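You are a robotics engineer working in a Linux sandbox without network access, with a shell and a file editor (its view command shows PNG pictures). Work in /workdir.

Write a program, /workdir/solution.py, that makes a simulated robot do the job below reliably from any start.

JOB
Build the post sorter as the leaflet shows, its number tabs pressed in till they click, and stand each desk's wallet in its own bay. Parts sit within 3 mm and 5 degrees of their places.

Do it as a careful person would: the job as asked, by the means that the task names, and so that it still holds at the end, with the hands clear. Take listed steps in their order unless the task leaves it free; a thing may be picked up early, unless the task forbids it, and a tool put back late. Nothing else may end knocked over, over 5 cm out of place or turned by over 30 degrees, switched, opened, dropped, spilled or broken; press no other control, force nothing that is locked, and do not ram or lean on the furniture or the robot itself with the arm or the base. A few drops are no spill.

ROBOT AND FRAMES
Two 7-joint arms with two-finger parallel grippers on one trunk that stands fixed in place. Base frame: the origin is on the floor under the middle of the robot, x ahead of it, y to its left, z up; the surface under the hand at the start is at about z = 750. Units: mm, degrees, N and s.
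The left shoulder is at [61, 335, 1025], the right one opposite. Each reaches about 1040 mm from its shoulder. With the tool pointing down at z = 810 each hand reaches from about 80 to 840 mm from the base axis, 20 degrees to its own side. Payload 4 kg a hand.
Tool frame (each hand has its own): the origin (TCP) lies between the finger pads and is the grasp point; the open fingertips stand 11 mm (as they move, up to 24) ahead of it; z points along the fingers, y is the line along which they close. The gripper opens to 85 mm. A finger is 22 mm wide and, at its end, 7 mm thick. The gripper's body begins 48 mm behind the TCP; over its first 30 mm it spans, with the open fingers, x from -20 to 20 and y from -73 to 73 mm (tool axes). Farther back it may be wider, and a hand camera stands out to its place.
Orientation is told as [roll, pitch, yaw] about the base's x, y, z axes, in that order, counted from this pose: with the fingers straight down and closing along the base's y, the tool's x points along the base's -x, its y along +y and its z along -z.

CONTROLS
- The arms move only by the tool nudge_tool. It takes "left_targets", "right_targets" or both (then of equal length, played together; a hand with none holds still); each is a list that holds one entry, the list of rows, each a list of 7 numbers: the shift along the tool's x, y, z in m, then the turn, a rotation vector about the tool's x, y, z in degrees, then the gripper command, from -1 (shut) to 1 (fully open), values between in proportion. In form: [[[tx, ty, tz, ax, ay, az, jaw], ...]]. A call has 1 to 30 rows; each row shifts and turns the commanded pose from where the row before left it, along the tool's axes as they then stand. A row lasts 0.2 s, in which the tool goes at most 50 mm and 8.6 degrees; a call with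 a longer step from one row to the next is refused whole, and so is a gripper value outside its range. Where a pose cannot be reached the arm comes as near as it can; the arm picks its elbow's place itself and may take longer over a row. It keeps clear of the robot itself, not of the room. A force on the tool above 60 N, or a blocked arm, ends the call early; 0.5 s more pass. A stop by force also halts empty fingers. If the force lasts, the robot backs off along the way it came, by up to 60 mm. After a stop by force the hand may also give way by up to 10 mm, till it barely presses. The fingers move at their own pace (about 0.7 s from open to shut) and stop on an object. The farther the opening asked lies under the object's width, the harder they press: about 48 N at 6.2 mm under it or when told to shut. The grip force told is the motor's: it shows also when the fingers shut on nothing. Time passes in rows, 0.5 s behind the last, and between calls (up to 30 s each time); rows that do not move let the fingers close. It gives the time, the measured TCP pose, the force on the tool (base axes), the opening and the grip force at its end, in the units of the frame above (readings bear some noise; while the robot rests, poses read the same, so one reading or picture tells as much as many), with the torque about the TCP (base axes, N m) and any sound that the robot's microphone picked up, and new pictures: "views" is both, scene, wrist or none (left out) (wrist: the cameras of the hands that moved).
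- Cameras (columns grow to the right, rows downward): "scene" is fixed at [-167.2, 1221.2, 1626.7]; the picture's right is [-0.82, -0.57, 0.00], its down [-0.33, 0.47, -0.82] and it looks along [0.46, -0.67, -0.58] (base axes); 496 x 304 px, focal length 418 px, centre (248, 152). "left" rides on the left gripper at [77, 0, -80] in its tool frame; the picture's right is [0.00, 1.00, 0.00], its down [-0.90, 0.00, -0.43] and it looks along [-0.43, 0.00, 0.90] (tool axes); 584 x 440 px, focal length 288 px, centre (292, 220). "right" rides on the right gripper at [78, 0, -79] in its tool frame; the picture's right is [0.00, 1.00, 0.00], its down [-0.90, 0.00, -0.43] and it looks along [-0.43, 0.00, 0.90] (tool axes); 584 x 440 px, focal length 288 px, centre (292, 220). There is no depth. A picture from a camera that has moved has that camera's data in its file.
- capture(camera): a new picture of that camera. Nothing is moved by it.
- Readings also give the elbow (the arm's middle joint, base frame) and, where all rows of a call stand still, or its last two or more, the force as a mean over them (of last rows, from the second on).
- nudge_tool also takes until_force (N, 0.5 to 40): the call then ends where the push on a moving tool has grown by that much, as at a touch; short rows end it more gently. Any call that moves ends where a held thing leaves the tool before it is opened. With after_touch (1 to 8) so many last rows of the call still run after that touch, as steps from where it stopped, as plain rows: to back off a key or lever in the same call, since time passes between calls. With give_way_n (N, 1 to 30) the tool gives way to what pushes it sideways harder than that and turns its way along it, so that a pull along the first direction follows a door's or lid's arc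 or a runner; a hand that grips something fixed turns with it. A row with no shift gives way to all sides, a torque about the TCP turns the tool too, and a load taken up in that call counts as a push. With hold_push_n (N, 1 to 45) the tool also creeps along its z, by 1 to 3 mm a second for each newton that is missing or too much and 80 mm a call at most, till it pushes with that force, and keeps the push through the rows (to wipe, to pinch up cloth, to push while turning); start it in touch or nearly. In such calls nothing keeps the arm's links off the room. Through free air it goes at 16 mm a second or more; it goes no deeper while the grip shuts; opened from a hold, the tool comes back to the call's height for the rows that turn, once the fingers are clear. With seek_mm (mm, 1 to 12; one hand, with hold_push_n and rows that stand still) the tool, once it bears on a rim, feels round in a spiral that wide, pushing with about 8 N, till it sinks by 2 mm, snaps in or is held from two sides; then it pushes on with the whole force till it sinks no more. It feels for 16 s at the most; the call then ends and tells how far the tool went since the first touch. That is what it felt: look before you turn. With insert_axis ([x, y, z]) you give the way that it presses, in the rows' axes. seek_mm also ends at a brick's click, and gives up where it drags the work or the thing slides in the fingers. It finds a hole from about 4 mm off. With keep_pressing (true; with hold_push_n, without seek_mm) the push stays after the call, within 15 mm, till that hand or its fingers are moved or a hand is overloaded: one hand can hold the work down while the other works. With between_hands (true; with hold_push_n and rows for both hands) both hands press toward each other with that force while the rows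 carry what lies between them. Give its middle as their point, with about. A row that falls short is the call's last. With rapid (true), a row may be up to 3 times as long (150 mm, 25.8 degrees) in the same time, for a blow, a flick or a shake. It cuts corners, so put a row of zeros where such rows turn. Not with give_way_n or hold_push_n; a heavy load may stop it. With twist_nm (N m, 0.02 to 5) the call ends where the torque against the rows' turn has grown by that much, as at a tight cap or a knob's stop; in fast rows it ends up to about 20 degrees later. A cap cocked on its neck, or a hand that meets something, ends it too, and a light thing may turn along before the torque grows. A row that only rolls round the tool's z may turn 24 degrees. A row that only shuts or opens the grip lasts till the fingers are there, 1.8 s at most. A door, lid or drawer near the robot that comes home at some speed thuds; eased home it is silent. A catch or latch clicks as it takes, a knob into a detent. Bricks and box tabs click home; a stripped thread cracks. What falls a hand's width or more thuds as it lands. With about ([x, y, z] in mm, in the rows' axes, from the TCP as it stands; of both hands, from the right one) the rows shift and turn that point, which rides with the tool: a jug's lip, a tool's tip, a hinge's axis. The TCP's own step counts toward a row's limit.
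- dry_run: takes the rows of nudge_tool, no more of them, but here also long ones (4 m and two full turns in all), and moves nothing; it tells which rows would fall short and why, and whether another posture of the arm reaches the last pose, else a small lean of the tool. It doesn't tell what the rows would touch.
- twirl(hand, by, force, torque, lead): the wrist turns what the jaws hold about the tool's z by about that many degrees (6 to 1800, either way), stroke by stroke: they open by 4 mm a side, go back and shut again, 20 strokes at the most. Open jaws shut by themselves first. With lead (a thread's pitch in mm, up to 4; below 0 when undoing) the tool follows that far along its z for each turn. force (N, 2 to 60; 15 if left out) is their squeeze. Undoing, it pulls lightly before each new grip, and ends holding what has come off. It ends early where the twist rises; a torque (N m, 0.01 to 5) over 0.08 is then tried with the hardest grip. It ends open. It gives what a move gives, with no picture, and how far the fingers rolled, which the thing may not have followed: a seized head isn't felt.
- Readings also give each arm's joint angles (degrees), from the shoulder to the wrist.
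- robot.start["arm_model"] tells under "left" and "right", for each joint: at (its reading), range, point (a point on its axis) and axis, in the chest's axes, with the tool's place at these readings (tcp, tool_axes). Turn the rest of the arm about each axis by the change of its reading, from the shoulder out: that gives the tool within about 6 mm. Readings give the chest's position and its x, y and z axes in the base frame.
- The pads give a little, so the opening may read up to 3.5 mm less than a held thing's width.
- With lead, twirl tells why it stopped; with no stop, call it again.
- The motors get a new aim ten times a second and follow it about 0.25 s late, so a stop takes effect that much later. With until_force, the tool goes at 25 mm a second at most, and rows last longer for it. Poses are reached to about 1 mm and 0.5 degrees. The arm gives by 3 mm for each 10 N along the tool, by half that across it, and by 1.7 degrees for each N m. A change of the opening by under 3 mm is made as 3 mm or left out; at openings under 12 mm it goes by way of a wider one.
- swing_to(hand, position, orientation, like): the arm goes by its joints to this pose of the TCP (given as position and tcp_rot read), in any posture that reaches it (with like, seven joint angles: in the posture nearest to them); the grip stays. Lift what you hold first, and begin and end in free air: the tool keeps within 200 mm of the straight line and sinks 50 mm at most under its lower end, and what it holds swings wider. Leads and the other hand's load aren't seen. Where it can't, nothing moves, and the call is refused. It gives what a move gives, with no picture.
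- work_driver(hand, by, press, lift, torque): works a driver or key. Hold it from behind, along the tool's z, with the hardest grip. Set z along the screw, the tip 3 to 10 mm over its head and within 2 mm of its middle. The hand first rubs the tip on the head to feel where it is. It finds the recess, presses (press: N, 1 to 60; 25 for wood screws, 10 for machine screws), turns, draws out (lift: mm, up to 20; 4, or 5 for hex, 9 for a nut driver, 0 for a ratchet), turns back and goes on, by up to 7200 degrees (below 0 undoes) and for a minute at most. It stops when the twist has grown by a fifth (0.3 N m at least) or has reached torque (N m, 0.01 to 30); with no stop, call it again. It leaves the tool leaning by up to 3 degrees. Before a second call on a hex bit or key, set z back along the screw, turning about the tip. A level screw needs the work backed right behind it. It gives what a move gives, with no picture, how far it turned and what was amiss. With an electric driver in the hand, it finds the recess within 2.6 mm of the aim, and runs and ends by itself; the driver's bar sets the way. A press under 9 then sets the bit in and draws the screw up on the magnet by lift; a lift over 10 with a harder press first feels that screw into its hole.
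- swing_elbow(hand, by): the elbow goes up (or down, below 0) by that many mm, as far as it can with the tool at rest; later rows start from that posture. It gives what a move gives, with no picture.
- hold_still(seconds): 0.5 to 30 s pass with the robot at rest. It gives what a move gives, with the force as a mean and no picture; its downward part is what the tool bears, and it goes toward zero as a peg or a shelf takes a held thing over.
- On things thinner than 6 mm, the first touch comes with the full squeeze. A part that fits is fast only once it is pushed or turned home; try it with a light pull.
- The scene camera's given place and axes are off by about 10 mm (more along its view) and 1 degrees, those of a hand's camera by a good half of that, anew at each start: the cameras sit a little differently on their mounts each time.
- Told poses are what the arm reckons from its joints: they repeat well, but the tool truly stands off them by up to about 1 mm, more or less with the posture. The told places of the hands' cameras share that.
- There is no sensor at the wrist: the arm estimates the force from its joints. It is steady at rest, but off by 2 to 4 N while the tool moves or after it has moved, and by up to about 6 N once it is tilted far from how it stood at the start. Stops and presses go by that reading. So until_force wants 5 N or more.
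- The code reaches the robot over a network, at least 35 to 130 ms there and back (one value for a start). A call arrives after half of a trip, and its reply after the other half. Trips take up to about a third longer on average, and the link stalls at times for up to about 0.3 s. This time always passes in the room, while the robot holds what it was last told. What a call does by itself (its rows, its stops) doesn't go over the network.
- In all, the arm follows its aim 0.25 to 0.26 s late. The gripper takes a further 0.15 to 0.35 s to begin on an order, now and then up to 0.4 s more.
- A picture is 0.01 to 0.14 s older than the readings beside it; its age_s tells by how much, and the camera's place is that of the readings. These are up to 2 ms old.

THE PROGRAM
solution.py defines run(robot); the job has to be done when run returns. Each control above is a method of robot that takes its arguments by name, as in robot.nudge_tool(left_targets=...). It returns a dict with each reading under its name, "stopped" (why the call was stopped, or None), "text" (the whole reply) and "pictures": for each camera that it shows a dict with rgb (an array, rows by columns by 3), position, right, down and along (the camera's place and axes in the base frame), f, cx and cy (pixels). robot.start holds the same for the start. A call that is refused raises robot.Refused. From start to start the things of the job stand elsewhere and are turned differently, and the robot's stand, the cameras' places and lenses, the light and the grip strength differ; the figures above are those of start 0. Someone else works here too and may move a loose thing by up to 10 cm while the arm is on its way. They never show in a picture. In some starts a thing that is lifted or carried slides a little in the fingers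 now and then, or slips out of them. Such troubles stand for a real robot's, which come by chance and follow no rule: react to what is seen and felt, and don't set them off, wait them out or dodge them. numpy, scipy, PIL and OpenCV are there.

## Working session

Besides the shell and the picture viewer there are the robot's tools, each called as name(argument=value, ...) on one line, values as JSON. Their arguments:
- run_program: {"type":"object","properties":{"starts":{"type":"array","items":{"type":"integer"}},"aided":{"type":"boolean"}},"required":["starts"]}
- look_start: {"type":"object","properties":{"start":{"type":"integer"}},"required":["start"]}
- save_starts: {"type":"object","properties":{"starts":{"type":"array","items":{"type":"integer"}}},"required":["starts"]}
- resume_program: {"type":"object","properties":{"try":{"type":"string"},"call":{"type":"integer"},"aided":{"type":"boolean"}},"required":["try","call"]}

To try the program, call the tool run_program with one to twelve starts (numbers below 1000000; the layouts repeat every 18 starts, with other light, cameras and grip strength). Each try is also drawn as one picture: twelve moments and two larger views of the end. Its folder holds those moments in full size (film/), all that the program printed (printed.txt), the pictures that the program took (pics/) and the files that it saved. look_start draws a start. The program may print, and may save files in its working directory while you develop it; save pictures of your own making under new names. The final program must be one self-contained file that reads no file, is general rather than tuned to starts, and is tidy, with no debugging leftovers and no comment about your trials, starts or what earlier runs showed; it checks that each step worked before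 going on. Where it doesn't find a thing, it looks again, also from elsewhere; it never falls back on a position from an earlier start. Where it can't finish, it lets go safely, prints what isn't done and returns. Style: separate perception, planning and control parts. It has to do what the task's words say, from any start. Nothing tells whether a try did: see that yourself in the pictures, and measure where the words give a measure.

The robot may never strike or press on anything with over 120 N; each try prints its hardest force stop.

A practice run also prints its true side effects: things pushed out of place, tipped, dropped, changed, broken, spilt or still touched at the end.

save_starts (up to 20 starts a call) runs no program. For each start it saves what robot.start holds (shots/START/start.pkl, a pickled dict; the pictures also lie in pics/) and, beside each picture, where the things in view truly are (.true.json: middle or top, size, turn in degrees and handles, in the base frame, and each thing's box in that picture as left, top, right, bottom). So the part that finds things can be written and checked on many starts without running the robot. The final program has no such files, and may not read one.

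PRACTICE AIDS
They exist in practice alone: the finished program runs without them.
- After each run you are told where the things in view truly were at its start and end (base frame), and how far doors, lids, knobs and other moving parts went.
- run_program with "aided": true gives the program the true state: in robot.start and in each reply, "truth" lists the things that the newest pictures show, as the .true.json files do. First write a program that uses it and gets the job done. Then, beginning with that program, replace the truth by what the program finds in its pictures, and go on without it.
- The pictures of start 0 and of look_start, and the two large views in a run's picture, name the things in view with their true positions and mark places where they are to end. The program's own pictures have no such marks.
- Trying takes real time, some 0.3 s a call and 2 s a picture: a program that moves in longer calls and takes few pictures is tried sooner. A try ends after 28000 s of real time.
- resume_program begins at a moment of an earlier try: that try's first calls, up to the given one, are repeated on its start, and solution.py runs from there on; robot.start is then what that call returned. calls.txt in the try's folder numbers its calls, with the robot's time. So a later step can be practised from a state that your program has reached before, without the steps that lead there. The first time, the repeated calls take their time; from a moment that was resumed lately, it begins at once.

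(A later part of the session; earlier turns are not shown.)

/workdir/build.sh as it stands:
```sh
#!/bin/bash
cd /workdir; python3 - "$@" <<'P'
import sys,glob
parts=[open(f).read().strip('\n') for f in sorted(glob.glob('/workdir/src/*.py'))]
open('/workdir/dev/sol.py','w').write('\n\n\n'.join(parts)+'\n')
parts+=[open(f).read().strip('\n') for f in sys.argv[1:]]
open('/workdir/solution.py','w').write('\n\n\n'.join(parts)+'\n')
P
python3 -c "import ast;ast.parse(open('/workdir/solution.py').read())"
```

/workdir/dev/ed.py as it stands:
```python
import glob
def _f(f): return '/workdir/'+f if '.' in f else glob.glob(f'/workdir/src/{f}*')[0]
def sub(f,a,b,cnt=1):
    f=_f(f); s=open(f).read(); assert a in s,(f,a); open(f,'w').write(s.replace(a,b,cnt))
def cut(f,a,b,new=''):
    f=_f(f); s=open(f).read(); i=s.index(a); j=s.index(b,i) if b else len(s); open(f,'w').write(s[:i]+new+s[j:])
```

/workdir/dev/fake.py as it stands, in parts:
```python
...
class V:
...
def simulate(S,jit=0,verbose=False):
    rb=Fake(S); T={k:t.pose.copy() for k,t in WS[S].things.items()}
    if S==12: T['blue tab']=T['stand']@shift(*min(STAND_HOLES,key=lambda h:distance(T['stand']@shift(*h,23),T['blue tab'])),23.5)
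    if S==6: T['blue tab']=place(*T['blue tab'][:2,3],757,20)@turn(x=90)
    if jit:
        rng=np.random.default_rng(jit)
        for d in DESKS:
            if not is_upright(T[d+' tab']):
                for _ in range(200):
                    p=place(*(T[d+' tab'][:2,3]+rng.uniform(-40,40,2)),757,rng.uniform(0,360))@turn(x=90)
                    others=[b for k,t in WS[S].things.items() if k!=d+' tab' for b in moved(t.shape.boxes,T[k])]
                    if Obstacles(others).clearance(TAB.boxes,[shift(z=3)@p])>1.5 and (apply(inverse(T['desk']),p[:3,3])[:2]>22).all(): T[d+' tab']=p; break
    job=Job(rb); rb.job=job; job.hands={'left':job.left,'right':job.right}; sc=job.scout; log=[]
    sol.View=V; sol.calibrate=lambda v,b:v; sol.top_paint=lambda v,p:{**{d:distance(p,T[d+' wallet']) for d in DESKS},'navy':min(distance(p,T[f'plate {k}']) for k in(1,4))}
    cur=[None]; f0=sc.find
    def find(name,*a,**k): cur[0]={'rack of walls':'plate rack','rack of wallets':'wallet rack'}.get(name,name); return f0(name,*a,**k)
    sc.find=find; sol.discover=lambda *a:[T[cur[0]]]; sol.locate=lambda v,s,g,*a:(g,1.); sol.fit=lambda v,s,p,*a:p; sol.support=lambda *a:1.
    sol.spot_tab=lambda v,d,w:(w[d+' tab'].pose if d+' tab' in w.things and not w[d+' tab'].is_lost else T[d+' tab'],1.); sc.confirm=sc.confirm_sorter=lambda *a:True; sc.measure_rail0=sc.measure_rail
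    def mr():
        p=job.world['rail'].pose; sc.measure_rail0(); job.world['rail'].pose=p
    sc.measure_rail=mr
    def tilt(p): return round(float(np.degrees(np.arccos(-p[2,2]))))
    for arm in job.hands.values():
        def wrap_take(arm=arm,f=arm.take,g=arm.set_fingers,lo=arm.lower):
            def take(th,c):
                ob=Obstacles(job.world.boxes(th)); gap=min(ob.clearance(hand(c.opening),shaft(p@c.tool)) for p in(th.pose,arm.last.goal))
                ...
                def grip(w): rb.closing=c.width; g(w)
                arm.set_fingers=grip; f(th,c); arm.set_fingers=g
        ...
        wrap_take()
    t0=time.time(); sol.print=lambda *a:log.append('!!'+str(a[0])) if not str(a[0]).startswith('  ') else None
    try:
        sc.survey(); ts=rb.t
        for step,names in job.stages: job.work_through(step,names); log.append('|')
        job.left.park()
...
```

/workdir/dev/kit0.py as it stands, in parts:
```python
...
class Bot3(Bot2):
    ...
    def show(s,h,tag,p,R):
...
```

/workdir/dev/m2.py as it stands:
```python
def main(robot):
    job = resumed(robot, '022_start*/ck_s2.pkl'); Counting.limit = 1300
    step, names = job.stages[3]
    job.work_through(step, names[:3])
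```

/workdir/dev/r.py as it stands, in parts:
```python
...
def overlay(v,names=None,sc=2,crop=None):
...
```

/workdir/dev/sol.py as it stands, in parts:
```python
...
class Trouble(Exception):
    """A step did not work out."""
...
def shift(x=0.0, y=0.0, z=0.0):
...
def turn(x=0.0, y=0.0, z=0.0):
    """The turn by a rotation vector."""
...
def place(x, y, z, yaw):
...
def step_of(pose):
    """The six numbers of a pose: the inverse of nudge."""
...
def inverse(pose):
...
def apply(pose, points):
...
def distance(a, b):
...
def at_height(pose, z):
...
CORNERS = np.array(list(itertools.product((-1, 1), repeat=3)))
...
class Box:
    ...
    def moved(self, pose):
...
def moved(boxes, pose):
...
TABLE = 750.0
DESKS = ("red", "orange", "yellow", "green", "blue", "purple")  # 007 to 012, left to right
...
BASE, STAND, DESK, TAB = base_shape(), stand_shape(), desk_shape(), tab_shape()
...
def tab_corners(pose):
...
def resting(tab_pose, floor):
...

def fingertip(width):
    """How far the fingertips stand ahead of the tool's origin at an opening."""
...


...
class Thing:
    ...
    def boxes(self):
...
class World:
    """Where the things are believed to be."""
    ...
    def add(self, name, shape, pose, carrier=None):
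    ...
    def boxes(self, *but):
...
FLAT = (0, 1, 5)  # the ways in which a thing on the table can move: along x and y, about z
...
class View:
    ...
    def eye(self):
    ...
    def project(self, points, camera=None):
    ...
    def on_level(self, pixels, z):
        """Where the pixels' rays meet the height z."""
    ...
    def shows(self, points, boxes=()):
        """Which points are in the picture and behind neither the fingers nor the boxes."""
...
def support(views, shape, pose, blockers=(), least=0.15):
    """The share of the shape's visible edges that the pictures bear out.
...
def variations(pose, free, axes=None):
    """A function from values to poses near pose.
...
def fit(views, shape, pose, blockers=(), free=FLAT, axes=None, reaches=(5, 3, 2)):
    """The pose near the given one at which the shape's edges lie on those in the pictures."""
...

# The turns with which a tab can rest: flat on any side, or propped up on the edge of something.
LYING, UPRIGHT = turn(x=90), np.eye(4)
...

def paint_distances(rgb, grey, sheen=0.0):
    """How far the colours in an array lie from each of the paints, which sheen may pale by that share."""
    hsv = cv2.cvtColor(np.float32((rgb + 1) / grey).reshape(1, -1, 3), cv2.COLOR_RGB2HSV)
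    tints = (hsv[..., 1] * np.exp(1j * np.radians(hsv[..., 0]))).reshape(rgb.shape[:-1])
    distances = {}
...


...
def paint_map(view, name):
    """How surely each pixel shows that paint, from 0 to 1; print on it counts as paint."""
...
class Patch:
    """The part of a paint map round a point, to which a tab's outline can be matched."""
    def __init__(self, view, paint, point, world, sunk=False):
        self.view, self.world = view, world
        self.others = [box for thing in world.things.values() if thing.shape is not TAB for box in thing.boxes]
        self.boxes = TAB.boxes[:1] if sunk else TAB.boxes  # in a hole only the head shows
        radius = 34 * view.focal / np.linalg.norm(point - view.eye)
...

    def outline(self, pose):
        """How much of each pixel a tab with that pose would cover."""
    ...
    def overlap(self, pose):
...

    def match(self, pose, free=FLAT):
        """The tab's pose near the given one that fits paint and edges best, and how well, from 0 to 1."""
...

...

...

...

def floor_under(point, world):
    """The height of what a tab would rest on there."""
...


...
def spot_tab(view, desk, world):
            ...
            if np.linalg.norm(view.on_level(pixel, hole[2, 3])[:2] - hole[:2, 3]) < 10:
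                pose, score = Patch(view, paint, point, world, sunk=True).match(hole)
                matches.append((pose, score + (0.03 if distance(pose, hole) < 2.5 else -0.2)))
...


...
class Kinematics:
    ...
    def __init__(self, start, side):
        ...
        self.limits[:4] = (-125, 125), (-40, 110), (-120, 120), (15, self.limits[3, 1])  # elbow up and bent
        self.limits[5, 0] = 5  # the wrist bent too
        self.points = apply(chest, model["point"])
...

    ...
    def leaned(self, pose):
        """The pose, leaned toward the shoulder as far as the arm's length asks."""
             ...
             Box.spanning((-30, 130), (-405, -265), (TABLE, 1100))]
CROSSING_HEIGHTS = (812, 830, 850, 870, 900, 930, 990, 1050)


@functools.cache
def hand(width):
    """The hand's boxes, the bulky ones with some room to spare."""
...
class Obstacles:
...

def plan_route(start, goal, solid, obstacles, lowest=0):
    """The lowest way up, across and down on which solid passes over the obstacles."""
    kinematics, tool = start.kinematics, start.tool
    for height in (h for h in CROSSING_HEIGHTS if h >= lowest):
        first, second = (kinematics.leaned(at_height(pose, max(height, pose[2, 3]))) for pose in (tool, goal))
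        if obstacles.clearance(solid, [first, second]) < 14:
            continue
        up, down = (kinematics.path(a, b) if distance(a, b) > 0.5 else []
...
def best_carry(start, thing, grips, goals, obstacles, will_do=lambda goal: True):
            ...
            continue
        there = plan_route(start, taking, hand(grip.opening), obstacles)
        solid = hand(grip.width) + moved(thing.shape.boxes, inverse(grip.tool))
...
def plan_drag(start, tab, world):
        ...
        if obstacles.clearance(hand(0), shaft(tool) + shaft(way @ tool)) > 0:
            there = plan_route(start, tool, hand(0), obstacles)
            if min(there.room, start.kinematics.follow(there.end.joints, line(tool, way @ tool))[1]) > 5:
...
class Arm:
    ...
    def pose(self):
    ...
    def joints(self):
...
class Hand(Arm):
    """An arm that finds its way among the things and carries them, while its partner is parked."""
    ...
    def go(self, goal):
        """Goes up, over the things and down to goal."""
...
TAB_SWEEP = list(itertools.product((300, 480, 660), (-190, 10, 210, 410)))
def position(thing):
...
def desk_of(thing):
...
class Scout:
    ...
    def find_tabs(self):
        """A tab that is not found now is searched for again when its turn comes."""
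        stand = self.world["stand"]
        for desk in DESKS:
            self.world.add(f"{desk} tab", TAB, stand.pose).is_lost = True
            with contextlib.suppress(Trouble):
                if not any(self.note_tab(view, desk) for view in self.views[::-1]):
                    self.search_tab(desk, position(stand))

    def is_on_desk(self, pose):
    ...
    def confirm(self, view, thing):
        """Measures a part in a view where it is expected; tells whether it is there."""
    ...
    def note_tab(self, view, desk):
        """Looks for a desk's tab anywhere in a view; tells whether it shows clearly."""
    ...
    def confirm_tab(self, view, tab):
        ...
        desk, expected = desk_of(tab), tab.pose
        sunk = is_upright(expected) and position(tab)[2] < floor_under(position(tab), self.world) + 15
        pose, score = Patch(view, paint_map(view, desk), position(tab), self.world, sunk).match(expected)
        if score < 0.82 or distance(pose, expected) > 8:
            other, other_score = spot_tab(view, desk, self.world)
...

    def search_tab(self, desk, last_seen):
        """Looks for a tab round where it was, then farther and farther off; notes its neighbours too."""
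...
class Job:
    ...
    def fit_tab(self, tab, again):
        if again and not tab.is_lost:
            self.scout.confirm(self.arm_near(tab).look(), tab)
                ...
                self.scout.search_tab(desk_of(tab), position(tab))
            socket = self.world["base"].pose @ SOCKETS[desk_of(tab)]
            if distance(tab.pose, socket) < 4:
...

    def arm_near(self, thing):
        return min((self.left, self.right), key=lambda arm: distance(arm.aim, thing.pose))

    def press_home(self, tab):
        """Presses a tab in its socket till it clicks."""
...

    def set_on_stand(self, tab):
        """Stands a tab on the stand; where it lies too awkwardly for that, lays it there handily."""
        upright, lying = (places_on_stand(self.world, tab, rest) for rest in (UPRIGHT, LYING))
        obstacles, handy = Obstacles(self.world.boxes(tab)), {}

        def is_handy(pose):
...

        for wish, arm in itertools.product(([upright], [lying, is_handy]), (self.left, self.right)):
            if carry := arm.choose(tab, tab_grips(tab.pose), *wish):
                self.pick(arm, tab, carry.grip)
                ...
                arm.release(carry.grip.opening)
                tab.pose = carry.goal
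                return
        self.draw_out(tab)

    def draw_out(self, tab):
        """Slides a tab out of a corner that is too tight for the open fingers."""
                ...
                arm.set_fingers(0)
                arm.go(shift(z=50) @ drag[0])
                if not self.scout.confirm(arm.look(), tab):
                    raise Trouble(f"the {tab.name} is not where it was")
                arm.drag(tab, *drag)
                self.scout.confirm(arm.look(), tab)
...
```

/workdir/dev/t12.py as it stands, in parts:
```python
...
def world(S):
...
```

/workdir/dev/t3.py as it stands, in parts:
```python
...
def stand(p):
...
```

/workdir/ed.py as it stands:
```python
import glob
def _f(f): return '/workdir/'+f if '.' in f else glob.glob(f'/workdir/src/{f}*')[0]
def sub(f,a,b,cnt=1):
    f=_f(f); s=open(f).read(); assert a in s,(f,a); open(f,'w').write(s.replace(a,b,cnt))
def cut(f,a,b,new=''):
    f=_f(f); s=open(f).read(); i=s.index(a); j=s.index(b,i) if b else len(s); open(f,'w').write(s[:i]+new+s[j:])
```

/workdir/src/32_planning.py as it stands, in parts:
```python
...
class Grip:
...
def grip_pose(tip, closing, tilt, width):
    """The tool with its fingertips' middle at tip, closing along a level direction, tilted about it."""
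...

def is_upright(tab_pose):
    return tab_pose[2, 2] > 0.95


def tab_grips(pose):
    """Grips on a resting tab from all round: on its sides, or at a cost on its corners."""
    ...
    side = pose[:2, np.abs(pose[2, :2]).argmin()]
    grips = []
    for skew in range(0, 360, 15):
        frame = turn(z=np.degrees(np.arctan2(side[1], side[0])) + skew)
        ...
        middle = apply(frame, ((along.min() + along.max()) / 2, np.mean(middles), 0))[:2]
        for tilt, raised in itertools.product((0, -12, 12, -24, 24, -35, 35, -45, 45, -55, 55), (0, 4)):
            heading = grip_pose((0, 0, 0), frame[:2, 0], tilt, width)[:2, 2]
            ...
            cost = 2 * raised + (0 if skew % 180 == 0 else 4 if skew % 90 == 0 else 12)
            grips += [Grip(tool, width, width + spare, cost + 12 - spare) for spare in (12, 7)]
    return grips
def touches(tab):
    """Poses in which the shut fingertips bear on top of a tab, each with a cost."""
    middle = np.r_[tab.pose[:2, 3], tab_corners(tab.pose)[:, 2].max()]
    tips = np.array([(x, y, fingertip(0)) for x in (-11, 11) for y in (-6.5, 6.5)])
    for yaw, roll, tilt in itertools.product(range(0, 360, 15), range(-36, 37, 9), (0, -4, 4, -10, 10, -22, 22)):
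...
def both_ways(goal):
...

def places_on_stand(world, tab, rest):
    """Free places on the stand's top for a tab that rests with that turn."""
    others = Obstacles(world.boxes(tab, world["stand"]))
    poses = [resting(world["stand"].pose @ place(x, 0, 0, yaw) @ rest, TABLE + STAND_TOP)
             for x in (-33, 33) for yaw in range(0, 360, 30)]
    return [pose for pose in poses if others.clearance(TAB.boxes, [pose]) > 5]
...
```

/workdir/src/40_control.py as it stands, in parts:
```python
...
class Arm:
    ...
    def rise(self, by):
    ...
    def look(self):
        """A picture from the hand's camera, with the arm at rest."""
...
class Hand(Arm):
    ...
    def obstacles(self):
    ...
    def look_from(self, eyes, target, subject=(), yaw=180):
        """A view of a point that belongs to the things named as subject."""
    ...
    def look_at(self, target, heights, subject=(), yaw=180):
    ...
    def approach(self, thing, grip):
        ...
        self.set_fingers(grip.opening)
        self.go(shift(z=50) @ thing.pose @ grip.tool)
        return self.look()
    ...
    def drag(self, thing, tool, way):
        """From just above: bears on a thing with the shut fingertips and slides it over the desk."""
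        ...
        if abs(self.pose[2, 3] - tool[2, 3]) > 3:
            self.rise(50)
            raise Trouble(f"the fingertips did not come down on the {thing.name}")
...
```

View /workdir/v/a.png

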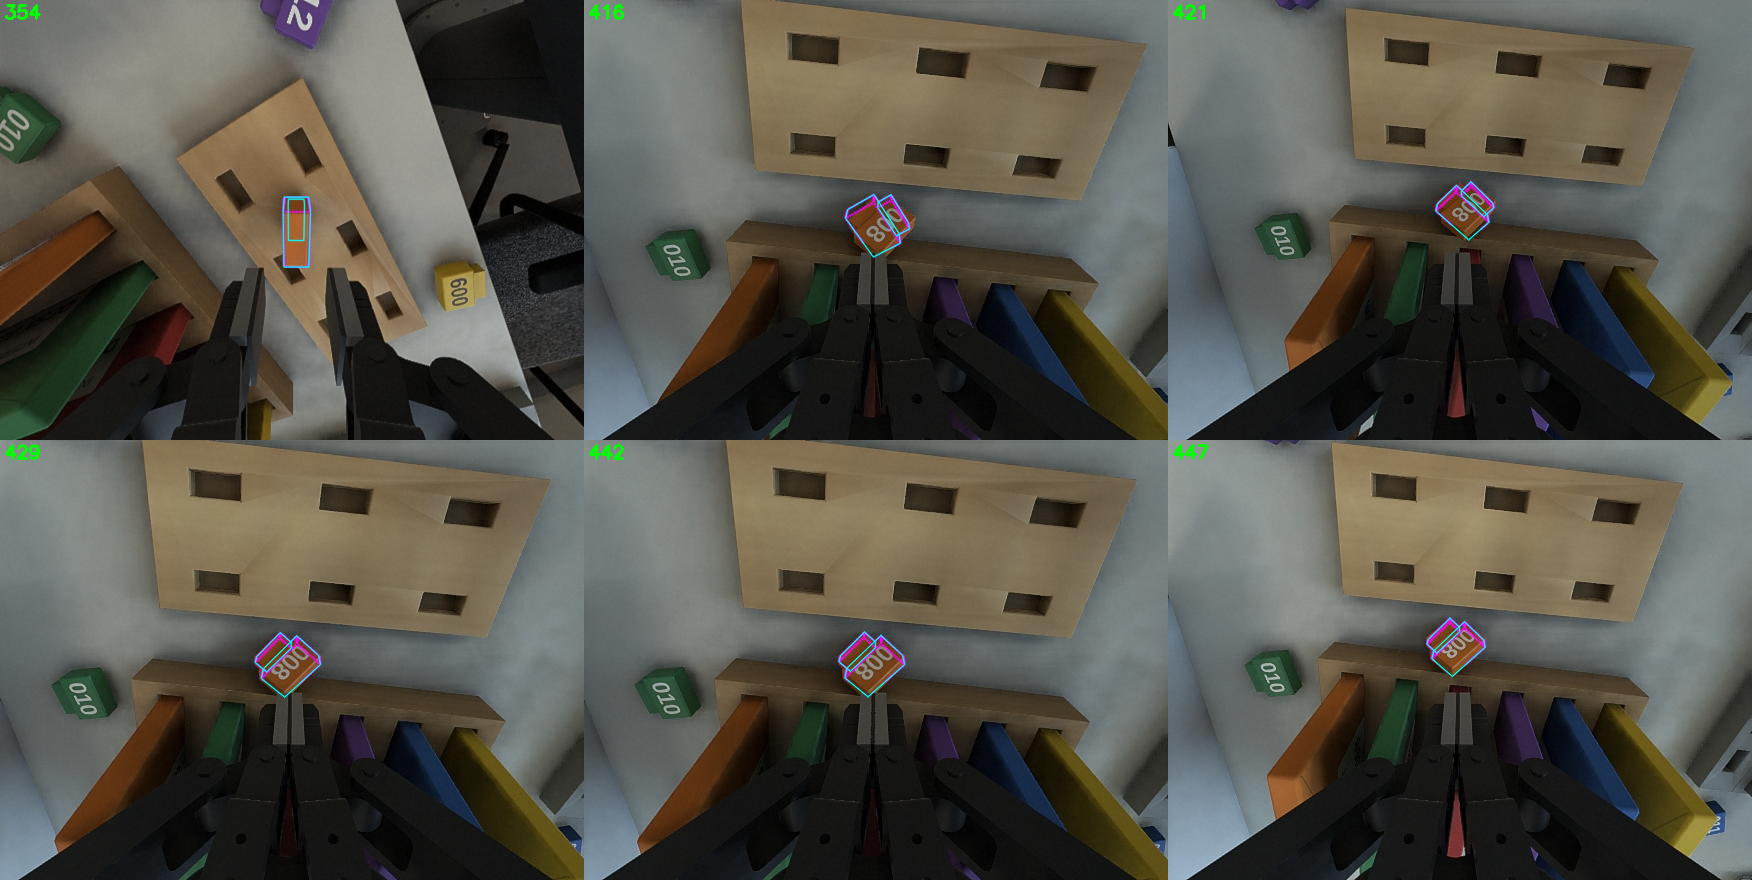

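```bash
cd /workdir/dev
cat > t50.py <<'E'
from fake import *
import sol
pr=sol.plan_route; go=sol.Hand.go; ch=sol.Hand.choose
def c(self,thing,grips,goals,*a):
    r=ch(self,thing,grips,goals,*a)
    if r and thing.name=='yellow tab':
        ob=Obstacles(self.world.boxes(thing)); there=pr(self.posture,thing.pose@r.grip.tool,hand(r.grip.opening),ob)
        rt=pr(there.end,r.goal@r.grip.tool,hand(r.grip.width)+moved(thing.shape.boxes,inverse(r.grip.tool)),ob)
        print('plan',self.joints.round(),there.room,[len(l) for l in there.legs],there.end.joints.round(),rt.room,[len(l) for l in rt.legs],rt.end.joints.round())
    return r
def g(self,goal):
    r=pr(self.posture,goal,self.solid,self.obstacles)
    if r.room<0: print('actual',self.joints.round(),r.room,[len(l) for l in r.legs])
    return go(self,goal)
sol.Hand.go=g; sol.Hand.choose=c
print(simulate(16)[:100])
E
OMP_NUM_THREADS=1 python3 t50.py | head -30
```

```text
plan [ -1.  46.  12.  74. -10.  61.   9.] 33.91993680365619 [2, 16, 6] [ 56.  43.   7.  98.  -7.  39. -48.] 43.7632975216691 [1, 2, 1] [ 52.  48.   7.  84.  -6.  49. -44.]
plan [ 52.  44.   7.  82.  -6.  54. -45.] 11.243599768248522 [0, 22, 1] [  66.   44.   32.  124. -125.   34.  -49.] 16.644398669740248 [1, 21, 1] [  85.   72.   38.   65.    9.   81. -126.]
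actual [  53.   41.   14.  123. -136.   24.  -33.] -122.7305145159416 [1, 21, 1]
plan [  51.   37.   11.  123. -131.   20.  -37.] 13.619650103552118 [0, 2, 1] [  58.   47.   24.  131. -147.   49.  -24.] 15.214963793789348 [2, 47, 1] [ -2.  75. -55.  69.  14.  75. 110.]
plan [ -3.  71. -56.  69.  12.  78. 109.] 24.7080841369074 [0, 19, 1] [40. 42. -5. 95.  5. 44. 11.] 41.30129531552687 [7, 14, 7] [ -0.  45.  12.  87. -11.  49.  11.]
16/0 t=945 cpu=19 swings=4 worst=14 rai | redL redt35 red oraL orat35 ora yelL[c12] yelt35 !!yellow 
```

```bash
cd /workdir && cat > /tmp/e4.py <<'E'
from ed import *
sub('32','''def plan_route(start, goal, solid, obstacles, lowest=0):
    """The lowest way up, across and down on which solid passes over the obstacles."""
''','''def plan_route(start, goal, solid, obstacles, lowest=0, descent=0):
    """The lowest way up, across and down, by descent at least, on which solid passes over the obstacles."""
''')
sub('32','''        first, second = (kinematics.leaned(at_height(pose, max(height, pose[2, 3]))) for pose in (tool, goal))
''','''        first, second = (kinematics.leaned(at_height(pose, max(height, pose[2, 3])))
                         for pose in (tool, shift(z=descent) @ goal))
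''')
sub('32','plan_route(start, taking, hand(grip.opening), obstacles)','plan_route(start, taking, hand(grip.opening), obstacles, descent=HOVER)')
sub('32','plan_route(start, tool, hand(0), obstacles)','plan_route(start, tool, hand(0), obstacles, descent=HOVER)')
sub('32','''CROSSING_HEIGHTS = (812, 830, 850, 870, 900, 930, 990, 1050)
''','''CROSSING_HEIGHTS = (812, 830, 850, 870, 900, 930, 990, 1050)
HOVER = 50  # how high over a thing the hand halts to look at it
''')
sub('40','self.go(shift(z=50) @ thing.pose @ grip.tool)','self.go(shift(z=HOVER) @ thing.pose @ grip.tool)')
sub('40','self.rise(50)','self.rise(HOVER)',9)
sub('50','arm.go(shift(z=50) @ drag[0])','arm.go(shift(z=HOVER) @ drag[0])')
sub('30','self.limits[5, 0] = 5 ','self.limits[5, 0] = 10 ')

cut('22','# The turns with which a tab can rest','\n\n\ndef paint_distances','''# The turns with which a tab can rest on a level face.
LYING, UPRIGHT = turn(x=90), np.eye(4)
RESTS = [LYING, UPRIGHT, turn(y=90), turn(x=180)]''')
sub('22','''        self.view, self.world = view, world
        self.others = [box for thing in world.things.values() if thing.shape is not TAB for box in thing.boxes]
''','''        self.view = view
''')
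cut('22','    def match(self, pose, free=FLAT):','def floor_under','''    def middle(self, weights):
        return np.average(self.pixels, axis=0, weights=weights + 1e-9)

    def guesses(self, rest, floor):
        """Poses with all yaws for a tab that rests with that turn at the height floor, the likeliest first."""
        middle = self.middle(self.paint)
        poses = [resting(turn(z=yaw) @ rest, floor) for yaw in range(0, 360, 15)]
        for pose in poses:
            pose[:3, 3] = self.view.on_level(middle, pose[2, 3])
            pose[:3, 3] = self.view.on_level(2 * middle - self.middle(self.outline(pose)), pose[2, 3])
        return sorted(poses, key=self.overlap, reverse=True)


def match_tab(patches, pose, world, free=FLAT):
    """The tab's pose near the given one that fits paint and edges best, and how well, from 0 to 1."""
    posed, views = variations(pose, free), [patch.view for patch in patches]
    others = [box for thing in world.things.values() if thing.shape is not TAB for box in thing.boxes]

    def errors(values):
        trial = posed(values)
        return np.concatenate([0.02 * values, *(patch.outline(trial) - patch.paint for patch in patches)])

    pose = posed(least_squares(errors, np.zeros(len(free)), max_nfev=20, ftol=1e-4).x)
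    pose = fit(views, TAB, pose, others, free, reaches=(3, 2))
    return pose, (np.mean([patch.overlap(pose) for patch in patches]) + support(views, TAB, pose, others)) / 2


''')
cut('22','''                pose, score = Patch(view, paint, point, world, sunk=True)''','','''                pose, score = match_tab([Patch(view, paint, point, world, sunk=True)], hole, world)
                matches.append((pose, score + (0.03 if distance(pose, hole) < 2.5 else -0.2)))
        patch, floors = Patch(view, paint, point, world), {floor_under(point + 15 * way, world) for way in CORNERS}
        for floor, rest in itertools.product(floors, RESTS):
            for guess in patch.guesses(rest, floor)[:3 if rest is LYING else 1]:
                pose, score = match_tab([patch], guess, world)
                is_rare = rest is not LYING and rest is not UPRIGHT
                matches.append((pose, score - 0.05 * is_rare - 0.2 * (floor != floor_under(pose[:3, 3], world))))
    return max(matches, key=lambda match: match[1])


def study_tab(views, desk, point, world):
    """The pose of a tab near a point from views from several sides, however it lies, and how well it fits."""
    paints = [paint_map(view, desk) for view in views]
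    for _ in range(3):
        patches = [Patch(view, paint, point, world) for view, paint in zip(views, paints)]
        patches = [patch for patch in patches if (patch.paint > 0.5).sum() > 60]
        if len(patches) < 2:
            return None, 0.0
        point = least_squares(lambda point: np.concatenate(
            [patch.view.project(point) - patch.middle(patch.paint > 0.5) for patch in patches]), point).x
    guesses = [shift(*point) @ turn(z=yaw) @ turn(x=tip) @ turn(y=spin) @ shift(z=3.5)
               for tip, step in ((90, 360), (60, 60), (30, 36), (0, 30))
               for yaw in range(0, 360, step) for spin in (0, 30, 60)]
    guesses.sort(key=lambda pose: -sum(patch.overlap(pose) for patch in patches))
    for _ in range(2):  # its outline is nearly square, so the best match is then tried in all four turns
        pose, score = max((match_tab(patches, guess, world, range(6)) for guess in guesses[:4]),
                          key=lambda match: match[1])
        guesses = [pose @ shift(z=-3.5) @ turn(y=spin) @ shift(z=3.5) for spin in range(0, 360, 90)]
    return pose, score
''')
sub('45','Patch(view, paint_map(view, desk), position(tab), self.world, sunk).match(expected)','match_tab([Patch(view, paint_map(view, desk), position(tab), self.world, sunk)],\n                                expected, self.world)')
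E
python3 /tmp/e4.py && ./build.sh dev/wrap.py dev/m2.py && cd dev && cat t43.py && cat > t51.py <<'E'
from r import *
def world_of(v):
    w=World()
    for k,(s,p) in v.things.items(): w.add(k,s,p)
    return w
if __name__=='__main__':
  ims=[]
  for a in sys.argv[1:]:
    tag,ns,desk=a.split(':'); V=views(tag); vs=[V[int(n)] for n in ns.split(',')]; w=world_of(vs[-1]); t0=time.time()
    p,s=study_tab(vs,desk,w[desk+' tab'].pose[:3,3],w); print(a,round(s,2),p[:3].round(2).tolist(),tab_corners(p)[:,2].min().round(1),round(time.time()-t0,1))
    for v in vs:
        v.things[desk+' tab']=(TAB,p); c=v.project(p[:3,3]).astype(int).clip(50,(534,390)); ims.append(overlay(v,[desk+' tab'],3,(c[0]-50,c[1]-50,c[0]+50,c[1]+50)))
  show(ims,5)
E
python3 - <<'E' | head -30
from r import *
for tag in ('024_start31','022_start31'):
    V=views(tag)
    print(tag,[(n,(v.eye-v.things['orange tab'][1][:3,3]).round().astype(int).tolist()) for n,v in V.items() if n>300 and np.linalg.norm(v.eye-v.things['orange tab'][1][:3,3])<330 and v.shows(v.things['orange tab'][1][None,:3,3])[0]])
E
grep -n "orange" ../runs/022_start31/trace.txt | cut -c1-100 | head -20
```

```text
from t30 import *
import re
from multiprocessing import Pool
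def one(tag):
    d,LOG,C=runlog(tag); L={e['n']:e for e in LOG}; out=[]; k=0
    for m in re.finditer(r'  (\d+) confirm (\w+) tab (\w+) (\[.*?\])',open(d+'/trace.txt').read()):
        v=view_of(d,L[int(m[1])]); w=world_of(v); t=w[m[2]+' tab']; b=t.pose; k+=1
        ok=Scout(w,None,None).confirm_tab(v,t); s=step_of(inverse(b)@t.pose)
        if str(ok)!=m[3] or np.abs(s-eval(m[4])).max()>1.5: out.append(f'{tag[-2:]} {m[1]} {m[2]} was {m[3]} {m[4]} now {ok} {s.round(1)} lost {t.is_lost}')
    return '\n'.join(out+[f'{tag} {k}'])
for s in Pool(2).imap(one,sys.argv[1:]): print(s,flush=True)
024_start31 [(308, [-98, 137, 167]), (315, [15, 76, 144]), (329, [14, -1, 176]), (338, [14, 0, 177]), (341, [14, 0, 176]), (354, [-43, -64, 145]), (408, [3, 0, 245]), (416, [-87, 2, 173]), (421, [-89, -1, 199]), (429, [-88, 1, 173]), (434, [-87, 1, 199]), (442, [-87, 1, 172]), (447, [-87, 2, 199])]
022_start31 [(307, [-97, 138, 167]), (314, [15, 76, 143]), (326, [14, 0, 176]), (339, [-43, -64, 145]), (346, [2, 0, 245]), (354, [-80, 2, 183]), (360, [-81, 2, 170]), (366, [1, 0, 262]), (371, [-106, -17, 107]), (389, [39, 18, 273]), (453, [-163, 8, 81]), (464, [-76, -109, 292]), (498, [-116, -189, 172]), (505, [-55, 143, 146]), (526, [-54, 145, 168]), (559, [-3, -105, 171]), (566, [140, 114, 147]), (580, [139, 115, 167]), (604, [-136, -81, 171]), (626, [28, 130, 167]), (628, [28, 130, 167]), (631, [2, 0, 272]), (636, [-105, -17, 108]), (640, [3, 1, 272]), (644, [-105, -16, 108]), (654, [40, 17, 272]), (706, [39, 17, 272]), (752, [2, 1, 273]), (756, [-105, -15, 108]), (760, [2, 1, 272]), (764, [-105, -19, 107]), (774, [39, 16, 272]), (832, [196, -25, 242])]
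85:  314 confirm orange tab True [0.3, 0.0, -0.3, 0.0, 0.6, 0.0] sup 0.77
86:  316 take orange tab left tilt 0 w 30.7/31.0 cost 4 off [-0.5, 0.0, -0.4, 0.0, -0.1, -0.0] t=531
88:  326 confirm orange tab True [0.2, 0.0, -0.6, 0.0, -0.7, -0.0] sup 0.84
89:  328 take orange tab left tilt 35 w 34.0/34.0 cost 0 off [-0.3, 0.0, 0.8, 0.0, -0.3, 0.0] t=552
91:  339 confirm orange tab True [-0.1, -0.9, 0.0, 0.0, 0.0, 0.8] sup 0.86
92:  341 take orange tab left tilt 0 w 13.9/14.0 cost 0 off [-0.6, 0.0, -0.5, 0.0, 0.0, 0.0] t=580
93:orange tab: the orange tab slipped out of the fingers
95:  354 confirm orange tab True [0.0, 0.0, -0.4, 0.3, 0.0, -0.0] sup 0.74
96:  358 drag orange tab [0.0, 84.0] right
97:  360 confirm orange tab False [0.0, 0.0, 0.0, 0.0, 0.0, 0.0] sup 0.03
99:  371 confirm orange tab False [0.0, 0.0, 0.0, 0.0, 0.0, 0.0] sup 0.32
100:orange tab: the orange tab is not where it was
167:  628 confirm orange tab False [0.0, 0.0, 0.0, 0.0, 0.0, 0.0] sup 0.24
168:  636 confirm orange tab False [0.0, 0.0, 0.0, 0.0, 0.0, 0.0] sup 0.45
169:orange tab: the orange tab is not where it was
170:  644 confirm orange tab False [0.0, 0.0, 0.0, 0.0, 0.0, 0.0] sup 0.53
171:orange tab: the orange tab is not where it was
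186:  756 confirm orange tab False [0.0, 0.0, 0.0, 0.0, 0.0, 0.0] sup 0.43
187:orange tab: the orange tab is not where it was
188:  764 confirm orange tab False [0.0, 0.0, 0.0, 0.0, 0.0, 0.0] sup 0.50
```

```bash
cd /workdir/dev && python3 t51.py 024_start31:408,416:orange 022_start31:626,631,636:orange 022_start31:559,566,604:orange 022_start31:346,354:orange 2>&1 | head -20
```

```text
024_start31:408,416:orange 0.93 [[-0.41, -0.85, 0.34, 440.15], [0.67, -0.02, 0.75, -124.6], [-0.62, 0.53, 0.57, 770.35]] 748.7 1.2
022_start31:626,631,636:orange 0.62 [[-0.15, -0.02, 0.99, 441.33], [0.98, 0.09, 0.15, -6.77], [-0.1, 1.0, 0.01, 762.08]] 753.4 1.9
022_start31:559,566,604:orange 0.81 [[-0.13, 0.4, 0.91, 440.44], [0.99, 0.07, 0.11, -6.71], [-0.02, 0.91, -0.41, 760.63]] 749.7 4.1
022_start31:346,354:orange 0.83 [[-0.02, 0.88, 0.47, 441.63], [0.01, -0.47, 0.88, -46.18], [1.0, 0.02, -0.0, 764.43]] 747.2 1.1
```

View /workdir/v/a.png

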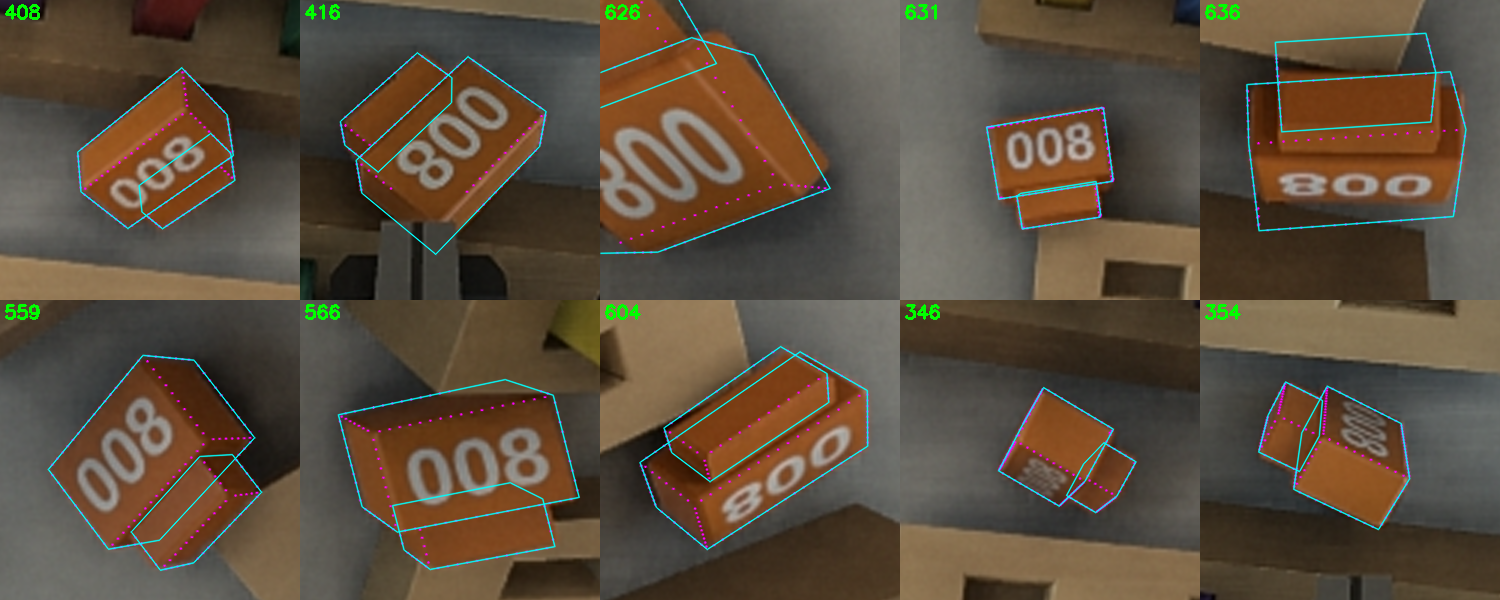

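```bash
cd /workdir && cat > /tmp/e5.py <<'E'
from ed import *
cut('22','def study_tab(views','','''def rematch_tab(views, desk, pose, world):
    """Matches a tab that is expected to lie as pose tells, but for a small shift and twist."""
    point = pose[:3, 3]
    sunk = is_upright(pose) and point[2] < floor_under(point, world) + 15
    return match_tab([Patch(view, paint_map(view, desk), point, world, sunk) for view in views], pose, world)


def study_tab(views, desk, point, world):
    """The pose of a tab near a point from views from several sides, however it lies, and how well it fits."""
    paints = [paint_map(view, desk) for view in views]
    for _ in range(3):
        patches = [Patch(view, paint, point, world) for view, paint in zip(views, paints)]
        patches = [patch for patch in patches if (patch.paint > 0.5).sum() > 60]
        if len(patches) < 2:
            return None, 0.0
        point = least_squares(lambda point: np.concatenate(
            [patch.view.project(point) - patch.middle(patch.paint > 0.5) for patch in patches]), point).x
    guesses = [shift(*point) @ turn(z=yaw) @ turn(x=tip) @ turn(y=spin) @ shift(z=3.5)
               for tip, step in ((90, 360), (60, 60), (30, 36), (0, 30))
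               for yaw in range(0, 360, step) for spin in (0, 30, 60)]
    guesses.sort(key=lambda pose: -sum(patch.overlap(pose) for patch in patches))
    for _ in range(2):  # its outline is nearly square, so the best match is then tried in all four turns
        pose, score = max((match_tab(patches, guess, world, range(6)) for guess in guesses[:4]),
                          key=lambda match: match[1])
        guesses = [pose @ shift(z=-3.5) @ turn(y=spin) @ shift(z=3.5) for spin in range(0, 360, 90)]
    settled = [resting(pose, floor_under(corner, world)) for corner in tab_corners(pose)]
    matches = [(next((one for one in settled if distance(one, pose) < 4), pose), score - 0.04)]
    views = [patch.view for patch in patches]
    for flat, score in (spot_tab(view, desk, world) for view in views):
        if score > 0.6:
            matches.append(rematch_tab(views, desk, flat, world))
    return max(matches, key=lambda match: match[1])
''')
cut('45','        sunk = is_upright(expected)','        if score < 0.82','''        pose, score = rematch_tab([view], desk, expected, self.world)
''')
cut('45','    def search_tab(self','','''    def arm_for(self, point):
        return self.right if point[1] < -100 else self.left

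    def refind_tab(self, tab):
        """Looks for a tab round where it was, then farther and farther off; notes its neighbours too."""
        desk, last_seen = desk_of(tab), position(tab)[:2]
        low = [thing for thing in self.world.things.values() if thing.shape in (TAB, STAND, BASE)]
        for spot in [last_seen, *sorted(TAB_SWEEP, key=lambda spot: np.linalg.norm(spot - last_seen))]:
            with contextlib.suppress(Trouble):
                view = self.arm_for(spot).look_at(np.r_[spot, TABLE + 15], [270, 340], low)
                pose, score = spot_tab(view, desk, self.world)
                if 0.4 < score < 0.88:
                    pose, score = study_tab(self.look_round(pose[:3, 3], low), desk, pose[:3, 3], self.world)
                if score > 0.65:
                    for other in low:
                        if other.shape is TAB and other is not tab and not other.carrier:
                            self.note_tab(view, desk_of(other))
                    self.world.add(tab.name, TAB, pose)
                    return
        tab.is_lost = True
        raise Trouble(f"the {tab.name} was not found")

    def look_round(self, point, subject):
        """Close views of a point from three sides."""
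        views = []
        for side in (60, 180, 300):
            eyes = [point + apply(turn(z=side + step), eye)
                    for eye in ((95, 0, 180), (110, 0, 240), (60, 0, 280)) for step in (0, 30, -30, 60)]
            with contextlib.suppress(Trouble):
                views.append(self.arm_for(point).look_from(eyes, point, subject))
        return views
''')
sub('45','''            self.world.add(f"{desk} tab", TAB, stand.pose).is_lost = True
            with contextlib.suppress(Trouble):
                if not any(self.note_tab(view, desk) for view in self.views[::-1]):
                    self.search_tab(desk, position(stand))
''','''            tab = self.world.add(f"{desk} tab", TAB, self.world["stand"].pose)
            with contextlib.suppress(Trouble):
                if not any(self.note_tab(view, desk) for view in self.views[::-1]):
                    self.refind_tab(tab)
''')
sub('45','''        stand = self.world["stand"]
        for desk in DESKS:''','''        for desk in DESKS:''')
cut('50','''        if again and not tab.is_lost:''','''            socket = self.world["base"].pose''','''        if again or tab.is_lost:
            self.scout.refind_tab(tab)
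        for _ in range(6):
''')
cut('50','    def arm_near(self','    def press_home','')
cut('50','    def set_on_stand(self','        obstacles, handy','''    def set_on_stand(self, tab):
        """Stands a tab on the stand; one that lies too awkwardly for that is laid there, handily if it can be."""
        upright, lying, as_it_is = (places_on_stand(self.world, tab, rests)
                                    for rests in ([UPRIGHT], both_ways(LYING), [turn(*step_of(tab.pose)[3:])]))
''')
sub('50','''        for wish, arm in itertools.product(([upright], [lying, is_handy]), (self.left, self.right)):
''','''        wishes = [upright], [lying, is_handy], [lying], [as_it_is]
        for wish, arm in itertools.product(wishes, (self.left, self.right)):
''')
sub('50','''                tab.pose = carry.goal
                return
''','''                tab.pose = carry.goal
                if wish[0] is as_it_is:
                    self.scout.refind_tab(tab)
                return
''')
sub('50','''                self.scout.confirm(arm.look(), tab)
                return
''','''                return self.scout.refind_tab(tab)
''')
sub('32','''def places_on_stand(world, tab, rest):
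    """Free places on the stand's top for a tab that rests with that turn."""''','''def places_on_stand(world, tab, rests):
    """Free places on the stand's top for a tab that rests with one of those turns."""''')
sub('32','for x in (-33, 33) for yaw in range(0, 360, 30)]','for x in (-33, 33) for yaw in range(0, 360, 30) for rest in rests]')
cut('32','''        for tilt, raised in itertools.product((0, -12''','''            grips += [Grip(tool, width, width + spare''','''        for tilt, (reach, raised, cost) in itertools.product(TAB_TILTS, spots):
            heading = grip_pose((0, 0, 0), frame[:2, 0], tilt, width)[:2, 2]
            z = floor + 3 + 11 * abs(np.sin(np.radians(tilt))) + raised
            tool = inverse(pose) @ grip_pose((*(middle + reach * heading), z), frame[:2, 0], tilt, width)
            cost += 0 if skew % 180 == 0 else 4 if skew % 90 == 0 else 12
''')
sub('32','''    grips = []
    for skew''','''    spots = [(9, 0, 0), (9, 4, 8)]  # the fingertips: how far past its middle, how high, at what cost
    if top - floor > 20:
        spots = [(9, 0, 0), (9, 11.5, 1), (-5, 0, 4), (-5, 6, 6)]
    grips = []
    for skew''')
sub('32','''HOVER = 50''','''TAB_TILTS = (0, -12, 12, -24, 24, -35, 35, -45, 45, -55, 55)
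HOVER = 50''')
sub('32','''    middle = np.r_[tab.pose[:2, 3], tab_corners(tab.pose)[:, 2].max()]
''','''    middle = tab.pose[:3, 3] + (0, 0, 1 / np.max(np.abs(tab.pose[2, :3]) / TAB.boxes[0].half))
''')
cut('32','def is_upright','def tab_grips','')
sub('10','def fingertip(width):','''def is_upright(tab_pose):
    return tab_pose[2, 2] > 0.95


def fingertip(width):''')
E
python3 /tmp/e5.py && ./build.sh dev/wrap.py dev/m2.py && sed -n '/^def tab_grips/,/^def touches/p' src/32_planning.py
```

```text
def tab_grips(pose):
    """Grips on a resting tab from all round: on its sides, or at a cost on its corners."""
    corners = tab_corners(pose)
    floor, top = corners[:, 2].min(), corners[:, 2].max()
    side = pose[:2, np.abs(pose[2, :2]).argmin()]
    spots = [(9, 0, 0), (9, 4, 8)]  # the fingertips: how far past its middle, how high, at what cost
    if top - floor > 20:
        spots = [(9, 0, 0), (9, 11.5, 1), (-5, 0, 4), (-5, 6, 6)]
    grips = []
    for skew in range(0, 360, 15):
        frame = turn(z=np.degrees(np.arctan2(side[1], side[0])) + skew)
        along, across = apply(inverse(frame), corners)[:, :2].T
        ends = along < along.min() + 0.5, along > along.max() - 0.5
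        width, middles = np.ptp(along), [across[end].mean() for end in ends]
        if abs(middles[0] - middles[1]) > 14:
            continue
        middle = apply(frame, ((along.min() + along.max()) / 2, np.mean(middles), 0))[:2]
        for tilt, (reach, raised, cost) in itertools.product(TAB_TILTS, spots):
            heading = grip_pose((0, 0, 0), frame[:2, 0], tilt, width)[:2, 2]
            z = floor + 3 + 11 * abs(np.sin(np.radians(tilt))) + raised
            tool = inverse(pose) @ grip_pose((*(middle + reach * heading), z), frame[:2, 0], tilt, width)
            cost += 0 if skew % 180 == 0 else 4 if skew % 90 == 0 else 12
            grips += [Grip(tool, width, width + spare, cost + 12 - spare) for spare in (12, 7)]
    return grips


def touches(tab):
```

```bash
cd /workdir/dev && python3 - <<'E'
s=open('fake.py').read()
s=s.replace("p=place(*(T[d+' tab'][:2,3]+rng.uniform(-40,40,2)),757,rng.uniform(0,360))@turn(x=90)","p=resting(place(*(T[d+' tab'][:2,3]+rng.uniform(-70,70,2)),757,rng.uniform(0,360))@(RESTS[rng.integers(4)] if jit>100 else LYING),750)")
s=s.replace("np.random.default_rng(jit)","np.random.default_rng(jit*100+S)")
s=s.replace("for step,names in job.stages: job","for step,names in (job.stages[3:4] if jit>100 else job.stages): job")
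s=s.replace("log.append('!!'+str(a[0]))","log.append('!!'+str(a[0])[:3]+str(a[0]).split(':')[-1][:22])")
open('fake.py','w').write(s)
E
OMP_NUM_THREADS=1 timeout 570 python3 fake.py 101 2>&1 | cut -c1-300 | head -30
```

```text
 0/101 t=142 cpu=244 swings=3 worst=18 !!red there is no way to ta !!red there is no way to ta !!ora there is no way to ta !!ora there is no way to ta !!yel there is no way to ta !!yel there is no way to ta !!gre there is no way to ta !!gre there is no way to ta !!blu there is no way to ta !!blu the
 1/101 t=143 cpu=244 swings=3 worst=17 !!red there is no way to ta !!red there is no way to ta !!ora there is no way to ta !!ora there is no way to ta !!yel there is no way to ta !!yel there is no way to ta !!gre there is no way to ta !!gre there is no way to ta !!blu there is no way to ta !!blu the
 2/101 t=143 cpu=214 swings=3 worst=13 !!red there is no way to ta !!red there is no way to ta !!ora there is no way to ta !!ora there is no way to ta !!yel there is no way to ta !!yel there is no way to ta !!gre there is no way to ta !!gre there is no way to ta !!blu there is no way to ta !!blu the
 3/101 t=144 cpu=239 swings=3 worst=19 !!red there is no way to ta !!red there is no way to ta !!ora there is no way to ta !!ora there is no way to ta !!yel there is no way to ta !!yel there is no way to ta !!gre there is no way to ta !!gre there is no way to ta !!blu there is no way to ta !!blu the
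```

```bash
cd /workdir/dev && sed -i "s/and not w\[d+' tab'\].is_lost else/and w[d+' tab'].pose is not w['stand'].pose else/" fake.py && OMP_NUM_THREADS=1 timeout 570 python3 fake.py 101 2>&1 | cut -c1-300 | head -30
```

```text
 0/101 t=581 cpu=40 swings=10 worst=-2 ('right', array([333.,  24., 930.]), array([  72.,   64.,   24.,   47.,    7.,  119., -145.]))redt24(g1.5)[c18] red orat45[c11] ora yelL yelRLt35(g1.5) yelt45 yel greLt12(g2.5)[c13] greRLt45 gret45 gre blu purRLt12(g0.3) purt35 pur |
 1/101 t=493 cpu=25 swings=6 worst=7 redt35 red ora yelL yelt35 yel gret45(g1.9) gre blu purLt55[c16] purLt45[c8] purt35 pur |
 2/101 t=829 cpu=76 swings=5 worst=-2 ('left', array([301.,  95., 930.]), array([ 34.,  54., -64.,  97.,  51., 109., 177.]))red oraLt24 oraL oraL oraLt35(g1.5)[c8] orat35 ora !!ora the orange tab cannot yelt45[c8] yel greLt24 greLt12 greLt24 greLt12 greLt12 greLt12 !!gre the green tab cannot  greLt1
 3/101 t=577 cpu=16 swings=4 worst=13 redt35 red oraLt35(g0.9)[c8] orat35 ora yelLt45 yelt35 yel gret35 gre bluLt45 blut35 blu purLt24 purLt45 purt35 pur |
 4/101 t=476 cpu=15 swings=6 worst=9 redLt12 redt35 red ora yelLt45 yelt35 yel gret35 gre bluLt35(g1.4)[c8] blut35 blu purt35 pur |
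 5/101 t=474 cpu=6 swings=4 worst=16 red orat35 ora yelL yelt35 yel greLt45[c8] gret35 gre bluLt12 blut35 blu pur |
 6/101 t=684 cpu=108 swings=10 worst=5 redt35 red oraLt24 oraLt35(g1.5)[c8] oraL orat45 ora yelt35 yel greLt45 greL gret35 gre bluDRAGl108 bluLt45 bluRt35 blu purt35 pur |
 7/101 t=413 cpu=15 swings=7 worst=14 redt35 red orat35(g1.3) ora yelLt24(g1.2)[c18] yelRt35 yel gre blu purt35 pur |
 8/101 t=429 cpu=19 swings=4 worst=4 red oraLt55 orat35 ora yelLt35 yelt35 yel greLt35(g1.4)[c8] gret35 gre blu pur |
 9/101 t=480 cpu=30 swings=7 worst=12 !!red there is no way to ta !!red there is no way to ta ora yel greL(g2.5) gret35 gre blut35(g2.0) blu purLt45[c8] purt35 pur redDRAGr204 redt35 red |
10/101 t=449 cpu=20 swings=5 worst=9 redt24(g0.6)[c8] red orat55 ora yel greLt45 gret35 gre bluLt45 blut35 blu purLt45 purt35 pur |
11/101 t=460 cpu=14 swings=4 worst=10 red oraLt24 orat35 ora yelLt45(g1.7) yelt35 yel greL gret35 gre blu purL purt35 pur |
12/101 t=406 cpu=16 swings=6 worst=11 redt35 red ora yelt35 yel gret45 gre blu purLt45 purt35 pur |
13/101 t=616 cpu=40 swings=10 worst=5 redLt35(g1.5) !!red the left arm finds no redLt35(g1.5) !!red the left arm finds no oraLt35(g1.5) orat35(g2.4) ora yel(g0.2) greLt55[c13] gret35(g1.3) gre bluLt45 blut35(g2.2) blu pur redL redLt45[c8] redt35(g2.4) red |
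14/101 t=602 cpu=48 swings=11 worst=10 redt35 red oraRt35(g1.9) ora yelDRAGr84 yelRLt12 yelRt35 yel gret35 gre bluLt45 blut45 blu purLt45(g0.9)[c10] purt45 pur |
15/101 t=600 cpu=140 swings=8 worst=2 ('left', array([361., -46., 930.]), array([  70.,   62.,   26.,   44.,    2.,  115., -143.]))redRLt55 redLt12 redt45 red oraLt12(g2.1) oraLt45 oraRt35 ora yelt35 yel greLt55[c8] gret45 gre blu purRL(g1.6) purt35 pur |
16/101 t=504 cpu=12 swings=5 worst=9 redLt45[c8] redt35 red oraLt45[c10] orat35 ora yelLt45 yelt35 yel gret35 gre blu purLt45 purt35 pur |
17/101 t=544 cpu=15 swings=7 worst=7 redLt45 redt35 red orat35 ora yelLt24 yelLt45[c8] yelt35 yel greLt35 gret35 gre bluLt45 blut35 blu purRt45 pur |
```

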